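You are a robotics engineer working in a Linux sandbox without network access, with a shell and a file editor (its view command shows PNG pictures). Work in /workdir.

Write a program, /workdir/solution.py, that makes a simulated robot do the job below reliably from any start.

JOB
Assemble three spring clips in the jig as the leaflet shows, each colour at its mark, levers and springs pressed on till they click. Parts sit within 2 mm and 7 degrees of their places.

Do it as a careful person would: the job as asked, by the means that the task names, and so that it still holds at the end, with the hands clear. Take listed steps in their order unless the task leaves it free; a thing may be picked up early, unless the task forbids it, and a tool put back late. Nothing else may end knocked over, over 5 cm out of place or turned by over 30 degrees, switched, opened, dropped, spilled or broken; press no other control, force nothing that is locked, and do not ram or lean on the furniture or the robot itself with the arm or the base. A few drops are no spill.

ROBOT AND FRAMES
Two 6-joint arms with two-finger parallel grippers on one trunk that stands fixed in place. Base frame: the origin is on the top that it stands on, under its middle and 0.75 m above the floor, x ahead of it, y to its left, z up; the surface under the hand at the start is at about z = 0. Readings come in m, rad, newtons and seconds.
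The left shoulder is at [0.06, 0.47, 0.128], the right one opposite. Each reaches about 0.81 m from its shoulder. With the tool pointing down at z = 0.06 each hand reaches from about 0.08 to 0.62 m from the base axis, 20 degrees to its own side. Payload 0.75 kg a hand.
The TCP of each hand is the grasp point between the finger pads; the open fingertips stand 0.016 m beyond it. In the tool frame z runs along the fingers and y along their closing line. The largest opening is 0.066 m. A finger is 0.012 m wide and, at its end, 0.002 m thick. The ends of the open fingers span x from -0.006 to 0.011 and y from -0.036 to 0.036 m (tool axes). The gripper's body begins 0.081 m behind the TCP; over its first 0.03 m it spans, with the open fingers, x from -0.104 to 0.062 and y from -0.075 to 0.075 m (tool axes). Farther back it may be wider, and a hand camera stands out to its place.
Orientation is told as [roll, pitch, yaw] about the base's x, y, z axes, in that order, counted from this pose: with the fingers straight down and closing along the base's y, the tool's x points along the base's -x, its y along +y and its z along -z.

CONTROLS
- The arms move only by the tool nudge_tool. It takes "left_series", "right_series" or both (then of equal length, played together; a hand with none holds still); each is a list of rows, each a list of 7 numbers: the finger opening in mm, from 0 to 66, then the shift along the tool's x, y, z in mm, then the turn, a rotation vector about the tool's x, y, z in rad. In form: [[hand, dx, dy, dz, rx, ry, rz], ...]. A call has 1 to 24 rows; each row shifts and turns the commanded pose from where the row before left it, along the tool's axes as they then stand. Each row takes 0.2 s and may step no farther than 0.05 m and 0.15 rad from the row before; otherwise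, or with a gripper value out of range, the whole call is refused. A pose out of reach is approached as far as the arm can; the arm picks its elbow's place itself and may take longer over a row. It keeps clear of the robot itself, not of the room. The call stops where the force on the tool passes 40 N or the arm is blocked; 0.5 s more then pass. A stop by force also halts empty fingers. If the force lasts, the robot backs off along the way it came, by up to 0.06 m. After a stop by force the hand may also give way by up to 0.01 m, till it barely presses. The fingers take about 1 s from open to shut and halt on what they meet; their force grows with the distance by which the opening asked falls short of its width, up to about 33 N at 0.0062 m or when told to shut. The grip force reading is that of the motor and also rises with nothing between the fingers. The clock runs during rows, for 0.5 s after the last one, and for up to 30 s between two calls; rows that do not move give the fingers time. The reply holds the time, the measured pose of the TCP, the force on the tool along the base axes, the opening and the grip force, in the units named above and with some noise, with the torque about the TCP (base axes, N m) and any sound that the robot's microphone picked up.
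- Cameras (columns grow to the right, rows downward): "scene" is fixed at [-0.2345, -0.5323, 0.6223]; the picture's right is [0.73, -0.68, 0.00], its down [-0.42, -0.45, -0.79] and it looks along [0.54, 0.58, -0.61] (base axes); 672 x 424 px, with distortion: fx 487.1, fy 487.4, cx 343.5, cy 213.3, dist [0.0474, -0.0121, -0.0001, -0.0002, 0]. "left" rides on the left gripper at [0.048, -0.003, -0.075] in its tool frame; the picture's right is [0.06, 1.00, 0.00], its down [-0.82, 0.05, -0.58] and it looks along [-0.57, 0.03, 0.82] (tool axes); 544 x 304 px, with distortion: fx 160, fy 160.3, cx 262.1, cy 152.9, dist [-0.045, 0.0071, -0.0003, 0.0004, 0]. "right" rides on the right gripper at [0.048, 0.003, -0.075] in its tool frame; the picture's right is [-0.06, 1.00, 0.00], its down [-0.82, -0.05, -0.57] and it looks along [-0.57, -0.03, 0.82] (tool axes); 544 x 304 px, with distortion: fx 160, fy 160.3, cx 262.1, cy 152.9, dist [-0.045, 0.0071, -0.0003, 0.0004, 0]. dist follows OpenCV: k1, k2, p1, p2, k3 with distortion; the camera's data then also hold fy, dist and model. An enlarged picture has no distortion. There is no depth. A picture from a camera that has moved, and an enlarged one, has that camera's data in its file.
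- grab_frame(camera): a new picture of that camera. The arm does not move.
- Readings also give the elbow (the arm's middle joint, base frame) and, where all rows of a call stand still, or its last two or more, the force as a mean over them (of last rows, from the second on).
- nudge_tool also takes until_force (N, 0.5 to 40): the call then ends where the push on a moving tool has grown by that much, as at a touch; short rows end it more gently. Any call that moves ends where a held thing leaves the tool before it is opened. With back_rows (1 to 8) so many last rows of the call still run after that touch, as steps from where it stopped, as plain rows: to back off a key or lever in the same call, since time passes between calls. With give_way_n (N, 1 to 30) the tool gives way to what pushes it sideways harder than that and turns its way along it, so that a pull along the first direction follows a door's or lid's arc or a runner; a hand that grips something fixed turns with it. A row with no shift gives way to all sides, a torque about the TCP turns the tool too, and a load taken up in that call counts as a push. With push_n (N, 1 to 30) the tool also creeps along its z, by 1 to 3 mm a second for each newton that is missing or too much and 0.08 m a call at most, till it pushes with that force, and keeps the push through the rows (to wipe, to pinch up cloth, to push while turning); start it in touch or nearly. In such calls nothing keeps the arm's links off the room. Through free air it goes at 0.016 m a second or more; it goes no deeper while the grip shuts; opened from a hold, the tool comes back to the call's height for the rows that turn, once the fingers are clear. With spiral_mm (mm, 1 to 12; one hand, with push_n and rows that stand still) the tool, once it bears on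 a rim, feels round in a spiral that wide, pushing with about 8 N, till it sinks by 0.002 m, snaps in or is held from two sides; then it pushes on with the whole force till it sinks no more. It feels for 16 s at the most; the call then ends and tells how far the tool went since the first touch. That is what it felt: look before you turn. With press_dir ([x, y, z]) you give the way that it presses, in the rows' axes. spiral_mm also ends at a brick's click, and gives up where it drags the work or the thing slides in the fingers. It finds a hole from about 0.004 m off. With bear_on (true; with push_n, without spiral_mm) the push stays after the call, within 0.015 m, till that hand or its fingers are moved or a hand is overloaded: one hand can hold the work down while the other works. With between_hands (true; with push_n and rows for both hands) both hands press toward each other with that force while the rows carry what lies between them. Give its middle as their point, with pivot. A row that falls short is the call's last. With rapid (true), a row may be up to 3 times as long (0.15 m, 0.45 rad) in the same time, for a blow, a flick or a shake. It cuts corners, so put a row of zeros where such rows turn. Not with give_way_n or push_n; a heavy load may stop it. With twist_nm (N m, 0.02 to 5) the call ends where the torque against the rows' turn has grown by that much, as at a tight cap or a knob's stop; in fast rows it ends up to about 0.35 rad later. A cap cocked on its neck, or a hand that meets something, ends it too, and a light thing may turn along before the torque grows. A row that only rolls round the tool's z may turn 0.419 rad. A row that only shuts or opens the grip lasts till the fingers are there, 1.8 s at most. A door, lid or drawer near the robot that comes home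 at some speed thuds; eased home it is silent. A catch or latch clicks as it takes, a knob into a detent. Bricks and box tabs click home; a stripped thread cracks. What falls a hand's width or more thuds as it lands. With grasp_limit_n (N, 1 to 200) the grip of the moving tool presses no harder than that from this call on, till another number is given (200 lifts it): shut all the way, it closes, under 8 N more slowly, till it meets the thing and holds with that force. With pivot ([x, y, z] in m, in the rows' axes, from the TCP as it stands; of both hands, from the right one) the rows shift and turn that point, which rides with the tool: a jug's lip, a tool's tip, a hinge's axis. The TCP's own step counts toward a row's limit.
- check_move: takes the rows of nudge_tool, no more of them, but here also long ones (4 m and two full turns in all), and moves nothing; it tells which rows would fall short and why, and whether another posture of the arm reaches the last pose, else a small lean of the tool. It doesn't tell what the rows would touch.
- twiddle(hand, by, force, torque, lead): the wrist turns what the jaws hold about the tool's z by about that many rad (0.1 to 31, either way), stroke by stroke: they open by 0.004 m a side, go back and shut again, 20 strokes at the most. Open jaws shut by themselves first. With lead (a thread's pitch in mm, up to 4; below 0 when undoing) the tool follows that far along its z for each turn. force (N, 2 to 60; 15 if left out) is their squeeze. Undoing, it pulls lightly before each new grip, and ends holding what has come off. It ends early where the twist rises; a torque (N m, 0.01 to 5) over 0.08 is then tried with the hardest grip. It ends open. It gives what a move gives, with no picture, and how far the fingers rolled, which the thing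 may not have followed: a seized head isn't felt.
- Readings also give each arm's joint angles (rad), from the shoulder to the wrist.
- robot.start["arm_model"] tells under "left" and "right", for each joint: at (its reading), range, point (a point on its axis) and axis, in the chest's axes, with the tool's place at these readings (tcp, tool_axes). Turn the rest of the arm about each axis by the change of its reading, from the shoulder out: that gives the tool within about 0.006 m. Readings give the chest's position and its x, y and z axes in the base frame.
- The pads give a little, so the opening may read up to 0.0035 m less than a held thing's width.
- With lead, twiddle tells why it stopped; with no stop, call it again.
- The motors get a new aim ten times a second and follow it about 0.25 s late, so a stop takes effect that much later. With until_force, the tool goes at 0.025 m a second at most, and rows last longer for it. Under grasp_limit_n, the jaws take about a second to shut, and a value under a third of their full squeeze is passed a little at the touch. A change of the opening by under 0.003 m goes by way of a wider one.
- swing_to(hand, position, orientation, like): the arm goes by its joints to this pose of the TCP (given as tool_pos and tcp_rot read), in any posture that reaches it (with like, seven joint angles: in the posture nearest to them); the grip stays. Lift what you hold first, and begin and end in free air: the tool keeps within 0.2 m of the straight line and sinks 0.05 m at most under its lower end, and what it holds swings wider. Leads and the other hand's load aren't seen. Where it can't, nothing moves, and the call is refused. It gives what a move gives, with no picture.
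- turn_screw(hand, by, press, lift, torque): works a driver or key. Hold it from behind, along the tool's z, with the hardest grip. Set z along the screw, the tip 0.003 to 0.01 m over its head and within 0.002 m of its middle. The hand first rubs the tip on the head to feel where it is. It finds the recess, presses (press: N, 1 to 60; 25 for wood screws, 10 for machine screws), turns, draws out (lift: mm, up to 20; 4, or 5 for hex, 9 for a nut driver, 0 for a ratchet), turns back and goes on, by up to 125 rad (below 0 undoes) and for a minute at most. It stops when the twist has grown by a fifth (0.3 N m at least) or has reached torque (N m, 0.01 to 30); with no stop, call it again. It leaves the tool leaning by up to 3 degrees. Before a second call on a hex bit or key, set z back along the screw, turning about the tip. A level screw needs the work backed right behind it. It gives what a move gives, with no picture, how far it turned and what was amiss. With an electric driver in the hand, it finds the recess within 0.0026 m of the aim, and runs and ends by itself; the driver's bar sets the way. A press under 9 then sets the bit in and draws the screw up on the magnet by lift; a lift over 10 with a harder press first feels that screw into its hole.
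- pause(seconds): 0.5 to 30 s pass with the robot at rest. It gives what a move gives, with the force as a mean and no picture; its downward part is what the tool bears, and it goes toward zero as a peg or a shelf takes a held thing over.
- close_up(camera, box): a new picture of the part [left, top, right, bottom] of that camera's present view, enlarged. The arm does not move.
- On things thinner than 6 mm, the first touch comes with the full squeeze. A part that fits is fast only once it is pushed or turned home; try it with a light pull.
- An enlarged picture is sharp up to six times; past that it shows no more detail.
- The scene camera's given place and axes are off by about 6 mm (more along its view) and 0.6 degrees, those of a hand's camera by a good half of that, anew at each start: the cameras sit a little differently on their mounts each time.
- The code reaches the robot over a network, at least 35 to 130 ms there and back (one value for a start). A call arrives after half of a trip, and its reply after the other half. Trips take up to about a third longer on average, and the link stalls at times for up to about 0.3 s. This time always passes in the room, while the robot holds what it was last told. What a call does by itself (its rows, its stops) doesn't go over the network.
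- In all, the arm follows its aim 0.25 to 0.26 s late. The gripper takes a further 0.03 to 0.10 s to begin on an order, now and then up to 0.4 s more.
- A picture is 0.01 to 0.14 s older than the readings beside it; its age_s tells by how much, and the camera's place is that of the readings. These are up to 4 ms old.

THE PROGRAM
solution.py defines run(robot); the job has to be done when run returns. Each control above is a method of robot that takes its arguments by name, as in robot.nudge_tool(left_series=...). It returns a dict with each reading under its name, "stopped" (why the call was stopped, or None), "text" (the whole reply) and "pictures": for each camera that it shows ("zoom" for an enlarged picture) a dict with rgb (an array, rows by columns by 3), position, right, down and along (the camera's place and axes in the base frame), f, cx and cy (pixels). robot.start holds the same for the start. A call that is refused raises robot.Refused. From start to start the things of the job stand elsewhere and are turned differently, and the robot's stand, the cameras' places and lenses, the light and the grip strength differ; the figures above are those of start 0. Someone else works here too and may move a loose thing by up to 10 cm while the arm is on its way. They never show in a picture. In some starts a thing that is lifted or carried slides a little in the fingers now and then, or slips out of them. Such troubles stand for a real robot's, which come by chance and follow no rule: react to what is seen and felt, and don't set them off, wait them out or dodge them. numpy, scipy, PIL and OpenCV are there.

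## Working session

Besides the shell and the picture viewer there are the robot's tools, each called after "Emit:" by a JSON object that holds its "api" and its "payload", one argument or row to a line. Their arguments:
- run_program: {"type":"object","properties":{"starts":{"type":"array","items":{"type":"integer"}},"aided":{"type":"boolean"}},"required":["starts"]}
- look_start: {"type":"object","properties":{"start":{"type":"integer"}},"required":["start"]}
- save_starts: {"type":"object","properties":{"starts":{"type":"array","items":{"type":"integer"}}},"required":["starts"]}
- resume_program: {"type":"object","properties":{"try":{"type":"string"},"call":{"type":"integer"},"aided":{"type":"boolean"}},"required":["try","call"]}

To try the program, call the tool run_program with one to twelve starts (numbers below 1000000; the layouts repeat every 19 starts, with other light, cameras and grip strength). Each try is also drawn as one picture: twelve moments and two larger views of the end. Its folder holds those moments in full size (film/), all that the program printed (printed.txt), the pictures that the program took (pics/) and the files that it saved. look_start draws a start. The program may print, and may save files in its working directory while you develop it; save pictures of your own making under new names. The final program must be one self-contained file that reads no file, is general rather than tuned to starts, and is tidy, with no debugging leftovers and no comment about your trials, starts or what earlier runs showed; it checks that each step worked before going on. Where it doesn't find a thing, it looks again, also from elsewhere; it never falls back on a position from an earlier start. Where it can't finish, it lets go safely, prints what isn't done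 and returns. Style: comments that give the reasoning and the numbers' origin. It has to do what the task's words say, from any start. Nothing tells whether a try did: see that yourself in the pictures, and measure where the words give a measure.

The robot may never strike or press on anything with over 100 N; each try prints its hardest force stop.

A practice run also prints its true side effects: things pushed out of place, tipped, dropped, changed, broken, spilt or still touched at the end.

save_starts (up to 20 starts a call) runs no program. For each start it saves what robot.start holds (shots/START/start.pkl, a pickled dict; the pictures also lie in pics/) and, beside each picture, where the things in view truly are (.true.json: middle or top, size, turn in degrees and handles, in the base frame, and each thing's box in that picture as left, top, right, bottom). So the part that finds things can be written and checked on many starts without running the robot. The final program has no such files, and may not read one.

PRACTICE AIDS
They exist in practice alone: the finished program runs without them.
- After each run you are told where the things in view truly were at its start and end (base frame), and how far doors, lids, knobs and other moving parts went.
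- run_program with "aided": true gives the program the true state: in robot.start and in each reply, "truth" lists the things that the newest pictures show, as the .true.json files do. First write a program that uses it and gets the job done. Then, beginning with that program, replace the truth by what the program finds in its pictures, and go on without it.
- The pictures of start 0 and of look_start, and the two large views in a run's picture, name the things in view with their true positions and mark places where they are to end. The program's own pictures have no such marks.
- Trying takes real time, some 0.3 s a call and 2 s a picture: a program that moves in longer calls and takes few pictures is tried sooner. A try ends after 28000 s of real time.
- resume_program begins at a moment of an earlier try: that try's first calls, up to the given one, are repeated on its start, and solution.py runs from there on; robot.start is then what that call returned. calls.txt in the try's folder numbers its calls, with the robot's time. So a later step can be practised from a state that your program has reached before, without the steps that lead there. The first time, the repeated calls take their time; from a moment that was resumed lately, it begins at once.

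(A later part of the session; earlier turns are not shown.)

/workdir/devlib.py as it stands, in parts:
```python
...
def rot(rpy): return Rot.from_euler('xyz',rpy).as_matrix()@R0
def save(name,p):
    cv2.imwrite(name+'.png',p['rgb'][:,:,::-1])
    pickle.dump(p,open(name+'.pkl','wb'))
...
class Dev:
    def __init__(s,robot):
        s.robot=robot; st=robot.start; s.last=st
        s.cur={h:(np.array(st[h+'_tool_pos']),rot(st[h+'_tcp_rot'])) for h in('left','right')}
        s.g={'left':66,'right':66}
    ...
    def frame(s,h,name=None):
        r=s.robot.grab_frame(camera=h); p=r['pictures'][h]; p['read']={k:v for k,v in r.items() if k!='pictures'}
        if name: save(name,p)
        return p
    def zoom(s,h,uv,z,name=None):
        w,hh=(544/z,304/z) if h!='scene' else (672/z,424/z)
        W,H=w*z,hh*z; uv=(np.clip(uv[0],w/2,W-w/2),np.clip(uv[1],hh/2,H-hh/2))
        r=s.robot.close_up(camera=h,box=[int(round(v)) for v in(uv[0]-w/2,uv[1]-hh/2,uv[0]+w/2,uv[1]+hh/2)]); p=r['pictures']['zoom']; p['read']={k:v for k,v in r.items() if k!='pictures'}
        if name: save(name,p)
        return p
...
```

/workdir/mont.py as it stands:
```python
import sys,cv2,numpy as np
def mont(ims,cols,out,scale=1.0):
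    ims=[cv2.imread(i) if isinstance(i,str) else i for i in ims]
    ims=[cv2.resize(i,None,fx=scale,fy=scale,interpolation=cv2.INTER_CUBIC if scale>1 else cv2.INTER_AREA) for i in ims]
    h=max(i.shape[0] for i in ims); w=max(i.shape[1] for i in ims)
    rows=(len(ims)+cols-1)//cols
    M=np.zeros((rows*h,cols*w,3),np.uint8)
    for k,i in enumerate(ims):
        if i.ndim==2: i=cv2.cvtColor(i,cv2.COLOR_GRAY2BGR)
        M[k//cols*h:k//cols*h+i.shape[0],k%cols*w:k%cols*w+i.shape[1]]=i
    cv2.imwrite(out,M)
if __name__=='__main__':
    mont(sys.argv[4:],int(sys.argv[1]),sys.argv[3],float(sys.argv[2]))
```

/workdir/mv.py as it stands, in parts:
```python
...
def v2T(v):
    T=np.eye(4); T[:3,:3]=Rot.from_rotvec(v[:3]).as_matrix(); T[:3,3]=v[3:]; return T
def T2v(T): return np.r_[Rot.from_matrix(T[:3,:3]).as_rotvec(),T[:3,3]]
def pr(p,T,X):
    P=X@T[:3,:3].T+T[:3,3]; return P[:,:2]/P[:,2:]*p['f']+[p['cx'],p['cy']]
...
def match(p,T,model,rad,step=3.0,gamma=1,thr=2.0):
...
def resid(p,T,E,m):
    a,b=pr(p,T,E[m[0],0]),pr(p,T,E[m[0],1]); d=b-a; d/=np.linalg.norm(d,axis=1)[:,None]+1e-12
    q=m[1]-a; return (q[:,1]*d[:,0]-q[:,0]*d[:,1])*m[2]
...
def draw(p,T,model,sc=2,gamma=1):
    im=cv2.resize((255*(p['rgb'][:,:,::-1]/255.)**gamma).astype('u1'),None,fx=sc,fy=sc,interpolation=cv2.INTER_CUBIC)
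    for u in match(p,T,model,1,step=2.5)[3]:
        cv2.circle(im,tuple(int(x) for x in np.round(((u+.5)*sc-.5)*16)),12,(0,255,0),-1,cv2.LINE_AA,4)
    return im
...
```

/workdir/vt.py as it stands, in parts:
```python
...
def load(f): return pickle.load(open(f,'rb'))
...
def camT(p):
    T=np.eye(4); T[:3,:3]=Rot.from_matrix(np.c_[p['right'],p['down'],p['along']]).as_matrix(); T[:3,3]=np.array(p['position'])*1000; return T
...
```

View /workdir/v/a.png

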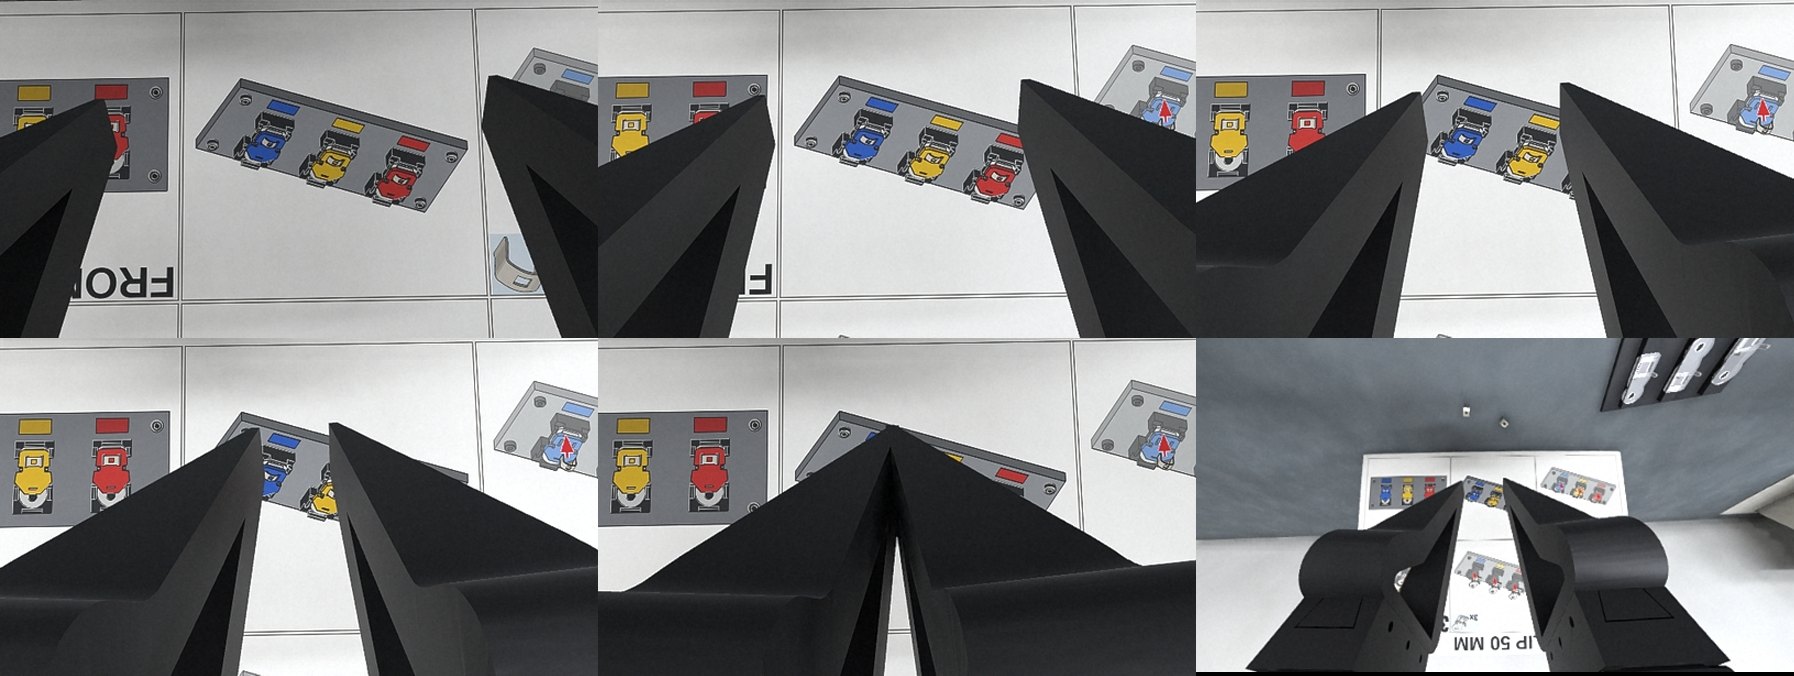

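```bash
cd /workdir
cat > m_fing.py <<'E'
from mv import *
from mont import mont
R='runs/008_start18/'
st=load('shots/18/start.pkl')
from devlib import rot
def mount(st,h):
    T=np.eye(4); T[:3,:3]=rot(st[h+'_tcp_rot']); T[:3,3]=np.array(st[h+'_tool_pos'])*1e3
    return np.linalg.inv(T)@camT(st['pictures'][h])
for h in('left','right'):
    Ms=np.array([T2v(mount(load(f'shots/{s}/start.pkl'),h)) for s in range(19)]); print(h,Ms.mean(0),Ms.std(0),np.round(Ms.mean(0)[:3],5).tolist())
    print([ (load(f'shots/{s}/start.pkl')['pictures'][h]['cx'],load(f'shots/{s}/start.pkl')['pictures'][h]['cy'],load(f'shots/{s}/start.pkl')['pictures'][h]['dist'][0]) for s in range(3)])
M=v2T(Ms.mean(0))
G=[65.9,44.1,23.9,12.0]; views=[load(R+f'f{g}.pkl') for g in(66,44,24,12)]
def edges(q,g):
    w,t,y0,nx,fx,iy,ox,oy=q; E=[]
    for s in(1,-1):
        A=np.array([w,s*(g/2+y0),16]);B=A*[-1,1,1];C=A+[0,s*t,0]
        E+=[(A,B),(A,C),(C,C+25*np.array([ox,s*oy,-1])),(B,B+25*np.array([fx,s*iy,-1])),(A,A+25*np.array([nx,s*iy,-1]))]
    return np.array(E)
tl=lambda k,pts:np.array([((x-598*(k%3))/1.1,(y-338*(k//3))/1.1) for x,y in pts])
pts=[[(489,77),(482,128),(105,101),(116,149)],[(1021,80),(1019,132),(766,96),(775,146)],[(1560,83),(1560,135),(1420,92),(1427,142)],[(329,422),(331,474),(260,428),(263,478)]]
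q=np.array([6,1.5,0,.3,0,0,.3,.4]); 
def f0(x):
    Mi=M.copy(); Mi[:3,3]+=x[:3]; T=np.linalg.inv(Mi); qq=q.copy(); qq[[0,2]]=x[3:]
    return np.concatenate([(pr(p,T,edges(qq,g)[[0,5]].reshape(4,3))-tl(k,u)).ravel() for k,(p,g,u) in enumerate(zip(views,G,pts))])
r=least_squares(f0,[0,0,0,6,0]); print(r.x,r.fun.std()); q[[0,2]]=r.x[3:]
lin=[[(540,110),(535,245),(60,118),(85,250)],[(1150,145),(1052,280),(640,160),(745,280)],[(1700,165),(1584,290),(1290,175),(1404,290)],[(480,520),(362,660),(120,540),(240,660)]]
def un(x):
    Mi=M@v2T(np.r_[x[11:14],0,0,0]); Mi[:3,3]+=x[:3]; return np.linalg.inv(Mi),x[3:11]
x=np.r_[r.x[:3],q,0,0,0]
def f1(x):
    T,qq=un(x); o=[]
    for k,(p,g,u,l) in enumerate(zip(views,G,pts,lin)):
        E=edges(qq,g); o.append((pr(p,T,E[[0,5]].reshape(4,3))-tl(k,u)).ravel())
        if k in(1,2): o.append(resid(p,T,E,(np.array([2,3,7,8]),tl(k,l),1)))
    return np.concatenate(o+[x[11:]*3000,(x[3:11]-q)*3])
x=least_squares(f1,x).x; print(x)
for rad in(10,6,4,3,2,2):
    T,qq=un(x); ms=[match(p,T,([],edges(qq,g)),rad,gamma=.6) for p,g in zip(views,G)]
    def f2(x):
        T,qq=un(x); return np.concatenate([resid(p,T,edges(qq,g),m) for p,g,m in zip(views,G,ms)]+[x[11:]*100,(x[3:11]-q)*.3])
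    r=least_squares(f2,x,loss='cauchy',f_scale=rad/4); x=r.x
print(x,np.median(abs(r.fun)))
T,qq=un(x); mont([draw(p,T,([],edges(qq,g)),1.5,.6) for p,g in zip(views,G)],2,'v/a.png',0.9)
E
python3 m_fing.py
```

```text
left [ -0.4906  -0.4616   1.4594  47.5511  -2.6874 -74.3027] [0.0014 0.0009 0.001  0.7664 0.7078 0.1298] [-0.49061, -0.4616, 1.45943]
[(262.1, 152.9, np.float64(-0.045)), (262.1, 152.9, np.float64(-0.045)), (262.1, 152.9, np.float64(-0.045))]
right [ -0.469   -0.4979   1.5744  48.1149   2.6694 -74.6198] [0.0014 0.0012 0.0009 0.5866 0.3561 0.392 ] [-0.46902, -0.49792, 1.57443]
[(262.1, 152.9, np.float64(-0.045)), (262.1, 152.9, np.float64(-0.045)), (262.1, 152.9, np.float64(-0.045))]
[ 3.4349  1.0877 -3.1544  5.0426  0.0288] 0.9101590313985589
[ 3.6477  1.243  -3.5413  5.0627  1.4605  0.1051  0.3    -0.2321  0.0294  0.1721  0.3327 -0.     -0.0001 -0.0001]
[-0.0865  1.0607 -4.861   4.9689  1.6153 -0.1097  0.1629 -0.3961  0.102   0.1646  0.4432  0.0348 -0.001   0.0037] 0.22538371882197716
```

View /workdir/v/a.png

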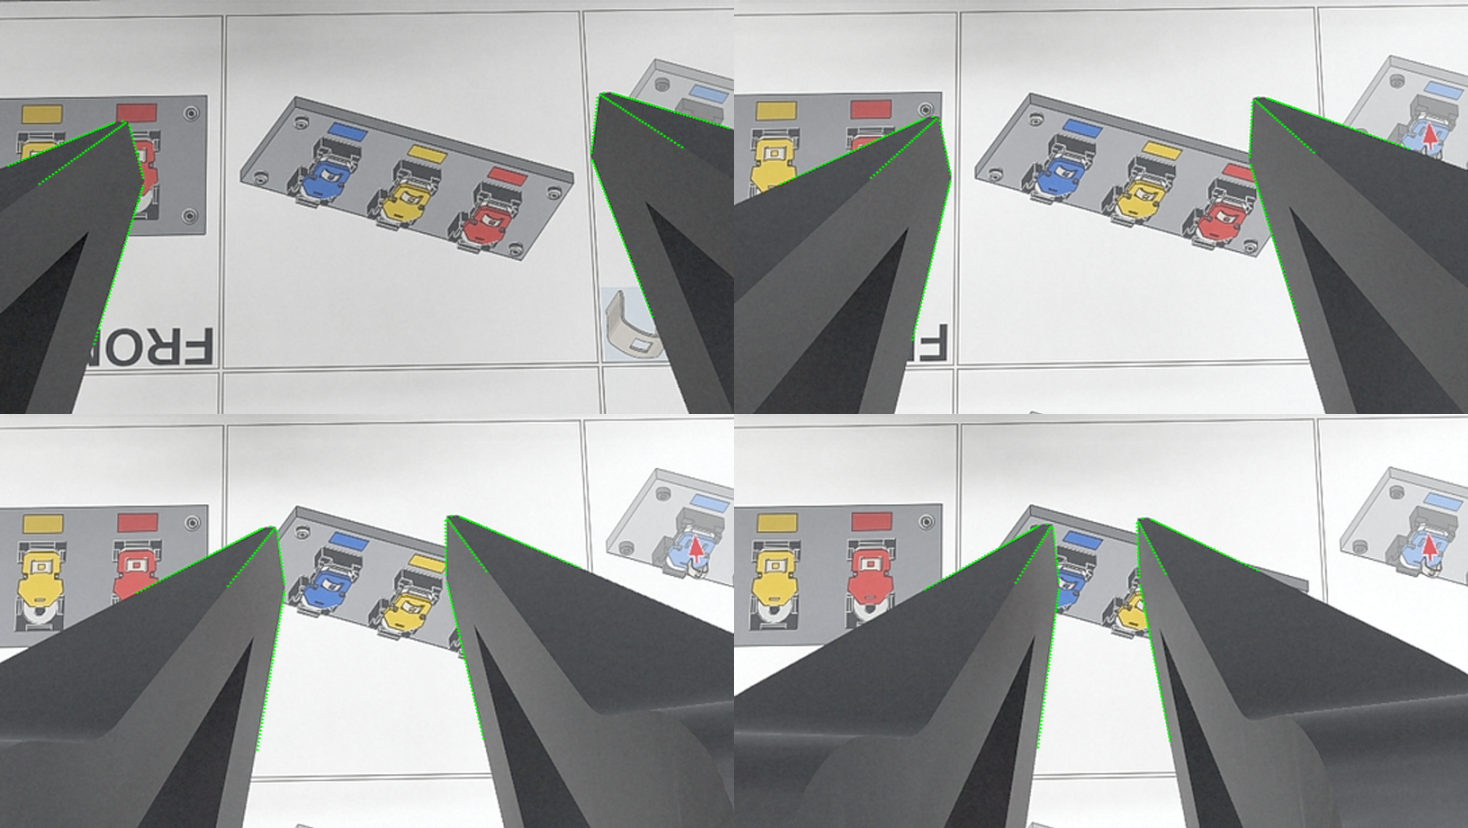

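```bash
cd /workdir; python3 - <<'E'
s=open('m_fing.py').read()
s=s.replace("x[11:]*100,","x[11:]*5000,").replace("for h in('left','right'):\n","for h in('right',):\n").replace("    print([ (load","    0 and print([ (load")
s=s.replace("T,qq=un(x); mont(","T,qq=un(x); [print(np.round([np.mean(resid(p,T,edges(qq,g),m)[m[0]==i]) for i in range(10)],2)) for p,g,m in zip(views,G,ms)]; mont(")
open('m_fing.py','w').write(s)
E
python3 m_fing.py 2>&1 | grep -v -i warn
```

```text
right [ -0.469   -0.4979   1.5744  48.1149   2.6694 -74.6198] [0.0014 0.0012 0.0009 0.5866 0.3561 0.392 ] [-0.46902, -0.49792, 1.57443]
[ 3.4349  1.0877 -3.1544  5.0426  0.0288] 0.9101590313985589
[ 3.6477  1.243  -3.5413  5.0627  1.4605  0.1051  0.3    -0.2321  0.0294  0.1721  0.3327 -0.     -0.0001 -0.0001]
[ 3.1496  1.1418 -3.0844  4.9925  1.6287 -0.1173  0.199  -0.3565  0.1009  0.1974  0.4532  0.      0.      0.0049] 0.21540743056097966
[-0.43  0.04 -0.13  0.02 -0.44 -0.17  0.04  0.12  0.14 -0.11]
[ 0.1  -0.33  0.08  0.54 -0.23 -0.48 -0.03 -0.14 -0.18 -0.42]
[-0.32 -0.49 -0.2   0.06 -0.88  0.16 -0.33 -0.1   0.47 -0.06]
[ 0.14 -0.45 -0.2   0.28 -0.6  -0.02 -0.19 -0.28  0.25 -0.23]
```

```bash
cd /workdir
cat > exp.py <<'E'
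def run(robot):
    d=Dev(robot); pickle.dump({k:v for k,v in robot.start.items()},open('start.pkl','wb'))
    def both(x,g):
        ser={}
        for h,y in(('left',.19),('right',-.19)):
            p0,Ra=d.cur[h]; p=np.array([x,y,.25]); R=rot([0,0,0]); rv=Rot.from_matrix(Ra.T@R).as_rotvec(); n=8
            ser[h+'_series']=[[g,*map(float,Ra.T@(p-p0)/n*1000),*map(float,rv/n)]]*n+[[g,0,0,0,0,0,0]]; d.cur[h]=(p,R)
        return robot.nudge_tool(**ser)
    for i,x in enumerate((.36,.18)):
        r=both(x,40)
        for h in('left','right'):
            p=d.zoom(h,(262,76),2); p['read']=r; save(f's{h}{i}',p)
    for h in('left','right'):
        p=d.zoom(h,(262,152),4); p['read']=r; save(f'f{h}',p)
E
cat devlib.py exp.py > solution.py
```

```text
(no output)
```

Emit:
{"api": "run_program", "payload": {
  "starts": [0,1,2,3,4,5,6,7,8,9]
}}

```text
start 0: the program ran to its end; ended at 5 s after 8 calls; force stops 0; side effects: none; picture: runs/009_start0/film.png
truly, at the start (base frame, m): large clip base middle [0.254, 0.279, 0.021], turned -29.0 degrees; large clip base middle [0.228, 0.238, 0.021], turned 146.0 degrees; large clip base middle [0.208, 0.193, 0.021], turned -33.0 degrees; red clip lever middle [0.144, -0.248, 0.017], turned -9.0 degrees; large clip spring middle [0.357, 0.114, 0.006], turned -57.0 degrees; yellow clip lever middle [0.126, -0.295, 0.017], turned -3.0 degrees; large clip spring middle [0.386, -0.213, 0.006], turned -97.0 degrees; blue clip lever middle [0.139, -0.199, 0.017], turned 176.0 degrees; large clip spring middle [0.208, -0.186, 0.006], turned -153.0 degrees; leaflet middle [0.537, -0.09, 0.133], turned -89.0 degrees; ribbed parts board middle [0.23, 0.237, 0.008], turned -121.0 degrees; thick black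 washer middle [0.41, 0.463, 0.016], turned -90.0 degrees; ribbed parts board middle [0.136, -0.247, 0.008], turned -96.0 degrees; brass thumb nut middle [0.245, 0.45, 0.009], turned 90.0 degrees; brass thumb nut middle [0.18, 0.45, 0.009], turned 90.0 degrees; copper sprue bush middle [0.41, 0.515, 0.019], turned -90.0 degrees
truly, at the end (base frame, m): large clip base middle [0.254, 0.279, 0.021], turned -29.0 degrees; large clip base middle [0.228, 0.238, 0.021], turned 146.0 degrees; large clip base middle [0.208, 0.193, 0.021], turned -33.0 degrees; red clip lever middle [0.144, -0.248, 0.017], turned -9.0 degrees; large clip spring middle [0.357, 0.114, 0.006], turned -57.0 degrees; yellow clip lever middle [0.126, -0.295, 0.017], turned -3.0 degrees; large clip spring middle [0.386, -0.213, 0.006], turned -97.0 degrees; blue clip lever middle [0.139, -0.199, 0.017], turned 176.0 degrees; large clip spring middle [0.208, -0.186, 0.006], turned -153.0 degrees; ribbed parts board middle [0.23, 0.237, 0.008], turned -121.0 degrees; ribbed parts board middle [0.136, -0.247, 0.008], turned -96.0 degrees; brass thumb nut middle [0.18, 0.45, 0.009], turned 90.0 degrees; brass thumb nut middle [0.245, 0.45, 0.009], turned 90.0 degrees; leaflet middle [0.537, -0.09, 0.133], turned -89.0 degrees; black core insert middle [0.18, 0.525, 0.008], turned -87.0 degrees; brass core insert middle [0.25, 0.525, 0.008], turned -80.0 degrees

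start 1: the program ran to its end; ended at 6 s after 8 calls; force stops 0; side effects: none; picture: runs/009_start1/film.png
truly, at the start (base frame, m): large clip base middle [0.201, 0.248, 0.021], turned 16.0 degrees; large clip base middle [0.212, 0.202, 0.021], turned -169.0 degrees; large clip base middle [0.23, 0.156, 0.021], turned 12.0 degrees; red clip lever middle [0.272, -0.264, 0.017], turned 32.0 degrees; large clip spring middle [0.355, 0.044, 0.006], turned 27.0 degrees; yellow clip lever middle [0.288, -0.311, 0.017], turned 38.0 degrees; large clip spring middle [0.401, -0.092, 0.006], turned -46.0 degrees; blue clip lever middle [0.236, -0.231, 0.017], turned -143.0 degrees; large clip spring middle [0.385, -0.288, 0.006], turned 24.0 degrees; ribbed parts board middle [0.214, 0.202, 0.008], turned -76.0 degrees; ribbed parts board middle [0.265, -0.269, 0.008], turned -55.0 degrees; leaflet middle [0.593, 0.027, 0.133], turned -90.0 degrees; brass thumb nut middle [0.295, 0.4, 0.009], turned 90.0 degrees; brass thumb nut middle [0.23, 0.4, 0.009], turned 90.0 degrees; thick black washer middle [0.46, 0.413, 0.016], turned -90.0 degrees; brass core insert middle [0.3, 0.475, 0.008], turned -80.0 degrees
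truly, at the end (base frame, m): large clip base middle [0.201, 0.248, 0.021], turned 16.0 degrees; large clip base middle [0.212, 0.202, 0.021], turned -169.0 degrees; large clip base middle [0.23, 0.156, 0.021], turned 12.0 degrees; red clip lever middle [0.272, -0.264, 0.017], turned 32.0 degrees; large clip spring middle [0.355, 0.044, 0.006], turned 27.0 degrees; yellow clip lever middle [0.288, -0.311, 0.017], turned 38.0 degrees; large clip spring middle [0.401, -0.092, 0.006], turned -46.0 degrees; blue clip lever middle [0.236, -0.231, 0.017], turned -143.0 degrees; large clip spring middle [0.385, -0.288, 0.006], turned 24.0 degrees; ribbed parts board middle [0.214, 0.202, 0.008], turned -76.0 degrees; ribbed parts board middle [0.265, -0.269, 0.008], turned -55.0 degrees; brass thumb nut middle [0.23, 0.4, 0.009], turned 90.0 degrees; brass thumb nut middle [0.295, 0.4, 0.009], turned 90.0 degrees; black core insert middle [0.23, 0.475, 0.008], turned -87.0 degrees; brass core insert middle [0.3, 0.475, 0.008], turned -80.0 degrees; brass core insert middle [0.23, 0.535, 0.008], turned -85.0 degrees

start 2: the program ran to its end; ended at 5 s after 8 calls; force stops 0; side effects: none; picture: runs/009_start2/film.png
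truly, at the start (base frame, m): large clip base middle [0.235, 0.231, 0.021], turned -30.0 degrees; large clip base middle [0.209, 0.191, 0.021], turned 145.0 degrees; large clip base middle [0.187, 0.147, 0.021], turned -34.0 degrees; red clip lever middle [0.352, -0.301, 0.017], turned 12.0 degrees; large clip spring middle [0.403, 0.189, 0.006], turned -98.0 degrees; yellow clip lever middle [0.352, -0.351, 0.017], turned 18.0 degrees; large clip spring middle [0.437, -0.091, 0.006], turned -18.0 degrees; blue clip lever middle [0.33, -0.257, 0.017], turned -163.0 degrees; leaflet middle [0.58, -0.036, 0.133], turned -90.0 degrees; ribbed parts board middle [0.344, -0.303, 0.008], turned -75.0 degrees; ribbed parts board middle [0.21, 0.19, 0.008], turned -122.0 degrees; brass thumb nut middle [0.295, 0.4, 0.009], turned 90.0 degrees; brass thumb nut middle [0.23, 0.4, 0.009], turned 90.0 degrees; thick black washer middle [0.46, 0.413, 0.016], turned -90.0 degrees; brass core insert middle [0.3, 0.475, 0.008], turned -80.0 degrees; black core insert middle [0.23, 0.475, 0.008], turned -87.0 degrees
truly, at the end (base frame, m): large clip base middle [0.235, 0.231, 0.021], turned -30.0 degrees; large clip base middle [0.209, 0.191, 0.021], turned 145.0 degrees; large clip base middle [0.187, 0.147, 0.021], turned -34.0 degrees; red clip lever middle [0.352, -0.301, 0.017], turned 12.0 degrees; large clip spring middle [0.403, 0.189, 0.006], turned -98.0 degrees; yellow clip lever middle [0.352, -0.351, 0.017], turned 18.0 degrees; large clip spring middle [0.437, -0.091, 0.006], turned -18.0 degrees; blue clip lever middle [0.33, -0.257, 0.017], turned -163.0 degrees; large clip spring middle [0.533, -0.27, 0.006], turned -94.0 degrees; ribbed parts board middle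 [0.21, 0.19, 0.008], turned -122.0 degrees; ribbed parts board middle [0.344, -0.303, 0.008], turned -75.0 degrees; brass thumb nut middle [0.23, 0.4, 0.009], turned 90.0 degrees; brass thumb nut middle [0.295, 0.4, 0.009], turned 90.0 degrees; black core insert middle [0.23, 0.475, 0.008], turned -87.0 degrees; brass core insert middle [0.3, 0.475, 0.008], turned -80.0 degrees; brass core insert middle [0.23, 0.535, 0.008], turned -85.0 degrees

start 3: the program ran to its end; ended at 5 s after 8 calls; force stops 0; side effects: none; picture: runs/009_start3/film.png
truly, at the start (base frame, m): large clip base middle [0.323, 0.318, 0.021], turned -6.0 degrees; large clip base middle [0.315, 0.271, 0.021], turned 169.0 degrees; large clip base middle [0.314, 0.222, 0.021], turned -10.0 degrees; red clip lever middle [0.216, -0.231, 0.017], turned 11.0 degrees; large clip spring middle [0.435, 0.25, 0.006], turned 122.0 degrees; yellow clip lever middle [0.215, -0.281, 0.017], turned 17.0 degrees; large clip spring middle [0.409, -0.093, 0.006], turned -81.0 degrees; blue clip lever middle [0.194, -0.187, 0.017], turned -164.0 degrees; large clip spring middle [0.356, -0.024, 0.006], turned -167.0 degrees; thick black washer middle [0.46, 0.463, 0.016], turned -90.0 degrees; copper sprue bush middle [0.46, 0.515, 0.019], turned -90.0 degrees; wooden bush holder middle [0.46, 0.515, 0.009], turned -90.0 degrees; brass thumb nut middle [0.295, 0.45, 0.009], turned 90.0 degrees; thick black washer middle [0.46, 0.567, 0.016], turned -90.0 degrees; steel locating ring middle [0.38, 0.55, 0.005], turned -90.0 degrees; ribbed parts board middle [0.317, 0.27, 0.008], turned -98.0 degrees
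truly, at the end (base frame, m): large clip base middle [0.323, 0.318, 0.021], turned -6.0 degrees; large clip base middle [0.315, 0.271, 0.021], turned 169.0 degrees; large clip base middle [0.314, 0.222, 0.021], turned -10.0 degrees; red clip lever middle [0.216, -0.231, 0.017], turned 11.0 degrees; large clip spring middle [0.435, 0.25, 0.006], turned 122.0 degrees; yellow clip lever middle [0.215, -0.281, 0.017], turned 17.0 degrees; large clip spring middle [0.409, -0.093, 0.006], turned -81.0 degrees; blue clip lever middle [0.194, -0.187, 0.017], turned -164.0 degrees; large clip spring middle [0.356, -0.024, 0.006], turned -167.0 degrees; ribbed parts board middle [0.208, -0.233, 0.008], turned -76.0 degrees; ribbed parts board middle [0.317, 0.27, 0.008], turned -98.0 degrees; brass thumb nut middle [0.23, 0.45, 0.009], turned 90.0 degrees; brass thumb nut middle [0.295, 0.45, 0.009], turned 90.0 degrees; black core insert middle [0.23, 0.525, 0.008], turned -87.0 degrees; brass core insert middle [0.3, 0.525, 0.008], turned -80.0 degrees

start 4: the program ran to its end; ended at 6 s after 8 calls; force stops 0; side effects: none; picture: runs/009_start4/film.png
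truly, at the start (base frame, m): large clip base middle [0.233, 0.215, 0.021], turned -33.0 degrees; large clip base middle [0.205, 0.176, 0.021], turned 142.0 degrees; large clip base middle [0.182, 0.133, 0.021], turned -37.0 degrees; red clip lever middle [0.287, -0.309, 0.017], turned -10.0 degrees; large clip spring middle [0.389, 0.036, 0.006], turned -113.0 degrees; yellow clip lever middle [0.268, -0.355, 0.017], turned -4.0 degrees; large clip spring middle [0.389, -0.262, 0.006], turned -2.0 degrees; blue clip lever middle [0.283, -0.26, 0.017], turned 175.0 degrees; large clip spring middle [0.327, -0.193, 0.006], turned 177.0 degrees; ribbed parts board middle [0.207, 0.174, 0.008], turned -125.0 degrees; ribbed parts board middle [0.279, -0.308, 0.008], turned -97.0 degrees; leaflet middle [0.588, -0.133, 0.133], turned -97.0 degrees; brass thumb nut middle [0.295, 0.4, 0.009], turned 90.0 degrees; brass thumb nut middle [0.23, 0.4, 0.009], turned 90.0 degrees; thick black washer middle [0.46, 0.413, 0.016], turned -90.0 degrees; brass core insert middle [0.3, 0.475, 0.008], turned -80.0 degrees
truly, at the end (base frame, m): large clip base middle [0.233, 0.215, 0.021], turned -33.0 degrees; large clip base middle [0.205, 0.176, 0.021], turned 142.0 degrees; large clip base middle [0.182, 0.133, 0.021], turned -37.0 degrees; red clip lever middle [0.287, -0.309, 0.017], turned -10.0 degrees; large clip spring middle [0.389, 0.036, 0.006], turned -113.0 degrees; yellow clip lever middle [0.268, -0.355, 0.017], turned -4.0 degrees; large clip spring middle [0.389, -0.262, 0.006], turned -2.0 degrees; blue clip lever middle [0.283, -0.26, 0.017], turned 175.0 degrees; large clip spring middle [0.327, -0.193, 0.006], turned 177.0 degrees; ribbed parts board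 middle [0.207, 0.174, 0.008], turned -125.0 degrees; ribbed parts board middle [0.279, -0.308, 0.008], turned -97.0 degrees; brass thumb nut middle [0.23, 0.4, 0.009], turned 90.0 degrees; brass thumb nut middle [0.295, 0.4, 0.009], turned 90.0 degrees; black core insert middle [0.23, 0.475, 0.008], turned -87.0 degrees; brass core insert middle [0.3, 0.475, 0.008], turned -80.0 degrees; brass core insert middle [0.23, 0.535, 0.008], turned -85.0 degrees

start 5: the program ran to its end; ended at 6 s after 8 calls; force stops 0; side effects: none; picture: runs/009_start5/film.png
truly, at the start (base frame, m): large clip base middle [0.321, 0.269, 0.021], turned -27.0 degrees; large clip base middle [0.298, 0.227, 0.021], turned 148.0 degrees; large clip base middle [0.28, 0.181, 0.021], turned -31.0 degrees; red clip lever middle [0.154, -0.196, 0.017], turned -23.0 degrees; large clip spring middle [0.348, 0.043, 0.006], turned -169.0 degrees; yellow clip lever middle [0.125, -0.237, 0.017], turned -17.0 degrees; large clip spring middle [0.347, -0.149, 0.006], turned -64.0 degrees; blue clip lever middle [0.16, -0.148, 0.017], turned 162.0 degrees; large clip spring middle [0.3, -0.177, 0.006], turned -85.0 degrees; ribbed parts board middle [0.3, 0.225, 0.008], turned -119.0 degrees; leaflet middle [0.544, -0.014, 0.133], turned -80.0 degrees; ribbed parts board middle [0.146, -0.194, 0.008], turned -110.0 degrees; brass thumb nut middle [0.245, 0.45, 0.009], turned 90.0 degrees; brass thumb nut middle [0.18, 0.45, 0.009], turned 90.0 degrees; thick black washer middle [0.41, 0.463, 0.016], turned -90.0 degrees; copper sprue bush middle [0.41, 0.515, 0.019], turned -90.0 degrees
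truly, at the end (base frame, m): large clip base middle [0.321, 0.269, 0.021], turned -27.0 degrees; large clip base middle [0.298, 0.227, 0.021], turned 148.0 degrees; large clip base middle [0.28, 0.181, 0.021], turned -31.0 degrees; red clip lever middle [0.154, -0.196, 0.017], turned -23.0 degrees; large clip spring middle [0.348, 0.043, 0.006], turned -169.0 degrees; yellow clip lever middle [0.125, -0.237, 0.017], turned -17.0 degrees; large clip spring middle [0.347, -0.149, 0.006], turned -64.0 degrees; blue clip lever middle [0.16, -0.148, 0.017], turned 162.0 degrees; large clip spring middle [0.3, -0.177, 0.006], turned -85.0 degrees; ribbed parts board middle [0.146, -0.194, 0.008], turned -110.0 degrees; ribbed parts board middle [0.3, 0.225, 0.008], turned -119.0 degrees; brass thumb nut middle [0.18, 0.45, 0.009], turned 90.0 degrees; brass thumb nut middle [0.245, 0.45, 0.009], turned 90.0 degrees; black core insert middle [0.18, 0.525, 0.008], turned -87.0 degrees; brass core insert middle [0.25, 0.525, 0.008], turned -80.0 degrees; thick black washer middle [0.41, 0.463, 0.016], turned -90.0 degrees

start 6: the program ran to its end; ended at 6 s after 8 calls; force stops 0; side effects: none; picture: runs/009_start6/film.png
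truly, at the start (base frame, m): large clip base middle [0.333, 0.224, 0.021], turned 6.0 degrees; large clip base middle [0.336, 0.176, 0.021], turned -179.0 degrees; large clip base middle [0.346, 0.128, 0.021], turned 2.0 degrees; red clip lever middle [0.241, -0.276, 0.017], turned -33.0 degrees; large clip spring middle [0.353, -0.047, 0.006], turned 6.0 degrees; yellow clip lever middle [0.206, -0.311, 0.017], turned -27.0 degrees; large clip spring middle [0.356, -0.095, 0.006], turned -36.0 degrees; blue clip lever middle [0.256, -0.23, 0.017], turned 152.0 degrees; large clip spring middle [0.49, -0.243, 0.006], turned 24.0 degrees; ribbed parts board middle [0.338, 0.176, 0.008], turned -86.0 degrees; leaflet middle [0.539, 0.02, 0.133], turned -93.0 degrees; ribbed parts board middle [0.234, -0.272, 0.008], turned -120.0 degrees; brass thumb nut middle [0.295, 0.4, 0.009], turned 90.0 degrees; brass thumb nut middle [0.23, 0.4, 0.009], turned 90.0 degrees; thick black washer middle [0.46, 0.413, 0.016], turned -90.0 degrees; brass core insert middle [0.3, 0.475, 0.008], turned -80.0 degrees
truly, at the end (base frame, m): large clip base middle [0.333, 0.224, 0.021], turned 6.0 degrees; large clip base middle [0.336, 0.176, 0.021], turned -179.0 degrees; large clip base middle [0.346, 0.128, 0.021], turned 2.0 degrees; red clip lever middle [0.241, -0.276, 0.017], turned -33.0 degrees; large clip spring middle [0.353, -0.047, 0.006], turned 6.0 degrees; yellow clip lever middle [0.206, -0.311, 0.017], turned -27.0 degrees; large clip spring middle [0.356, -0.095, 0.006], turned -36.0 degrees; blue clip lever middle [0.256, -0.23, 0.017], turned 152.0 degrees; large clip spring middle [0.49, -0.243, 0.006], turned 24.0 degrees; ribbed parts board middle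 [0.234, -0.272, 0.008], turned -120.0 degrees; ribbed parts board middle [0.338, 0.176, 0.008], turned -86.0 degrees; brass thumb nut middle [0.23, 0.4, 0.009], turned 90.0 degrees; brass thumb nut middle [0.295, 0.4, 0.009], turned 90.0 degrees; black core insert middle [0.23, 0.475, 0.008], turned -87.0 degrees; brass core insert middle [0.3, 0.475, 0.008], turned -80.0 degrees; brass core insert middle [0.23, 0.535, 0.008], turned -85.0 degrees

start 7: the program ran to its end; ended at 5 s after 8 calls; force stops 0; side effects: none; picture: runs/009_start7/film.png
truly, at the start (base frame, m): large clip base middle [0.176, 0.277, 0.021], turned -21.0 degrees; large clip base middle [0.157, 0.234, 0.021], turned 154.0 degrees; large clip base middle [0.143, 0.187, 0.021], turned -25.0 degrees; red clip lever middle [0.359, -0.231, 0.017], turned -5.0 degrees; large clip spring middle [0.389, 0.018, 0.006], turned -65.0 degrees; yellow clip lever middle [0.344, -0.278, 0.017], turned 1.0 degrees; large clip spring middle [0.364, -0.116, 0.006], turned 1.0 degrees; blue clip lever middle [0.35, -0.182, 0.017], turned -180.0 degrees; large clip spring middle [0.446, -0.054, 0.006], turned -65.0 degrees; ribbed parts board middle [0.351, -0.23, 0.008], turned -92.0 degrees; leaflet middle [0.581, -0.051, 0.133], turned -86.0 degrees; ribbed parts board middle [0.159, 0.232, 0.008], turned -113.0 degrees; brass thumb nut middle [0.295, 0.45, 0.009], turned 90.0 degrees; brass thumb nut middle [0.23, 0.45, 0.009], turned 90.0 degrees; thick black washer middle [0.46, 0.463, 0.016], turned -90.0 degrees; brass core insert middle [0.3, 0.525, 0.008], turned -80.0 degrees
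truly, at the end (base frame, m): large clip base middle [0.176, 0.277, 0.021], turned -21.0 degrees; large clip base middle [0.157, 0.234, 0.021], turned 154.0 degrees; large clip base middle [0.143, 0.187, 0.021], turned -25.0 degrees; red clip lever middle [0.359, -0.231, 0.017], turned -5.0 degrees; yellow clip lever middle [0.344, -0.278, 0.017], turned 1.0 degrees; large clip spring middle [0.364, -0.116, 0.006], turned 1.0 degrees; blue clip lever middle [0.35, -0.182, 0.017], turned -180.0 degrees; ribbed parts board middle [0.159, 0.232, 0.008], turned -113.0 degrees; ribbed parts board middle [0.351, -0.23, 0.008], turned -92.0 degrees; brass thumb nut middle [0.23, 0.45, 0.009], turned 90.0 degrees; brass thumb nut middle [0.295, 0.45, 0.009], turned 90.0 degrees; black core insert middle [0.23, 0.525, 0.008], turned -87.0 degrees; brass core insert middle [0.3, 0.525, 0.008], turned -80.0 degrees; leaflet middle [0.581, -0.051, 0.133], turned -86.0 degrees

start 8: the program ran to its end; ended at 6 s after 8 calls; force stops 0; side effects: none; picture: runs/009_start8/film.png
truly, at the start (base frame, m): large clip base middle [0.201, 0.25, 0.021], turned -7.0 degrees; large clip base middle [0.193, 0.202, 0.021], turned 168.0 degrees; large clip base middle [0.191, 0.154, 0.021], turned -11.0 degrees; red clip lever middle [0.321, -0.294, 0.017], turned 25.0 degrees; large clip spring middle [0.316, 0.167, 0.006], turned 175.0 degrees; yellow clip lever middle [0.332, -0.342, 0.017], turned 31.0 degrees; large clip spring middle [0.434, -0.205, 0.006], turned 104.0 degrees; blue clip lever middle [0.29, -0.256, 0.017], turned -150.0 degrees; large clip spring middle [0.445, -0.338, 0.006], turned 55.0 degrees; leaflet middle [0.509, 0.047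, 0.133], turned -101.0 degrees; ribbed parts board middle [0.314, -0.297, 0.008], turned -62.0 degrees; ribbed parts board middle [0.196, 0.202, 0.008], turned -99.0 degrees; brass thumb nut middle [0.295, 0.4, 0.009], turned 90.0 degrees; brass thumb nut middle [0.23, 0.4, 0.009], turned 90.0 degrees; thick black washer middle [0.46, 0.413, 0.016], turned -90.0 degrees; copper sprue bush middle [0.46, 0.465, 0.019], turned -90.0 degrees
truly, at the end (base frame, m): large clip base middle [0.201, 0.25, 0.021], turned -7.0 degrees; large clip base middle [0.193, 0.202, 0.021], turned 168.0 degrees; large clip base middle [0.191, 0.154, 0.021], turned -11.0 degrees; red clip lever middle [0.321, -0.294, 0.017], turned 25.0 degrees; large clip spring middle [0.316, 0.167, 0.006], turned 175.0 degrees; yellow clip lever middle [0.332, -0.342, 0.017], turned 31.0 degrees; large clip spring middle [0.434, -0.205, 0.006], turned 104.0 degrees; blue clip lever middle [0.29, -0.256, 0.017], turned -150.0 degrees; large clip spring middle [0.445, -0.338, 0.006], turned 55.0 degrees; ribbed parts board middle [0.196, 0.202, 0.008], turned -99.0 degrees; ribbed parts board middle [0.314, -0.297, 0.008], turned -62.0 degrees; brass thumb nut middle [0.23, 0.4, 0.009], turned 90.0 degrees; brass thumb nut middle [0.295, 0.4, 0.009], turned 90.0 degrees; black core insert middle [0.23, 0.475, 0.008], turned -87.0 degrees; leaflet middle [0.509, 0.047, 0.133], turned -101.0 degrees; brass core insert middle [0.3, 0.475, 0.008], turned -80.0 degrees

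start 9: the program ran to its end; ended at 6 s after 8 calls; force stops 0; side effects: none; picture: runs/009_start9/film.png
truly, at the start (base frame, m): large clip base middle [0.272, 0.224, 0.021], turned 13.0 degrees; large clip base middle [0.281, 0.177, 0.021], turned -172.0 degrees; large clip base middle [0.296, 0.13, 0.021], turned 9.0 degrees; red clip lever middle [0.219, -0.28, 0.017], turned 26.0 degrees; large clip spring middle [0.407, 0.136, 0.006], turned -75.0 degrees; yellow clip lever middle [0.231, -0.329, 0.017], turned 32.0 degrees; large clip spring middle [0.378, -0.247, 0.006], turned 6.0 degrees; blue clip lever middle [0.187, -0.243, 0.017], turned -149.0 degrees; large clip spring middle [0.329, -0.234, 0.006], turned -31.0 degrees; leaflet middle [0.543, 0.075, 0.133], turned -88.0 degrees; ribbed parts board middle [0.283, 0.177, 0.008], turned -79.0 degrees; ribbed parts board middle [0.212, -0.284, 0.008], turned -61.0 degrees; brass thumb nut middle [0.295, 0.4, 0.009], turned 90.0 degrees; brass thumb nut middle [0.23, 0.4, 0.009], turned 90.0 degrees; thick black washer middle [0.46, 0.413, 0.016], turned -90.0 degrees; copper sprue bush middle [0.46, 0.465, 0.019], turned -90.0 degrees
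truly, at the end (base frame, m): large clip base middle [0.272, 0.224, 0.021], turned 13.0 degrees; large clip base middle [0.281, 0.177, 0.021], turned -172.0 degrees; large clip base middle [0.296, 0.13, 0.021], turned 9.0 degrees; red clip lever middle [0.219, -0.28, 0.017], turned 26.0 degrees; large clip spring middle [0.407, 0.136, 0.006], turned -75.0 degrees; yellow clip lever middle [0.231, -0.329, 0.017], turned 32.0 degrees; large clip spring middle [0.378, -0.247, 0.006], turned 6.0 degrees; blue clip lever middle [0.187, -0.243, 0.017], turned -149.0 degrees; large clip spring middle [0.329, -0.234, 0.006], turned -31.0 degrees; ribbed parts board middle [0.212, -0.284, 0.008], turned -61.0 degrees; ribbed parts board middle [0.283, 0.177, 0.008], turned -79.0 degrees; brass thumb nut middle [0.23, 0.4, 0.009], turned 90.0 degrees; brass thumb nut middle [0.295, 0.4, 0.009], turned 90.0 degrees; black core insert middle [0.23, 0.475, 0.008], turned -87.0 degrees; brass core insert middle [0.3, 0.475, 0.008], turned -80.0 degrees; leaflet middle [0.543, 0.075, 0.133], turned -88.0 degrees
```

```bash
cd /workdir
python3 - <<'E'
from vt import *
from mont import mont
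ims=[]
for s in (0,2,5,8):
    for n in('sleft0','sright0','sleft1','sright1'):
        ims.append(cv2.imread(f'runs/009_start{s}/{n}.png'))
mont(ims,4,'v/a.png',0.85)
E
```

```text
(no output)
```

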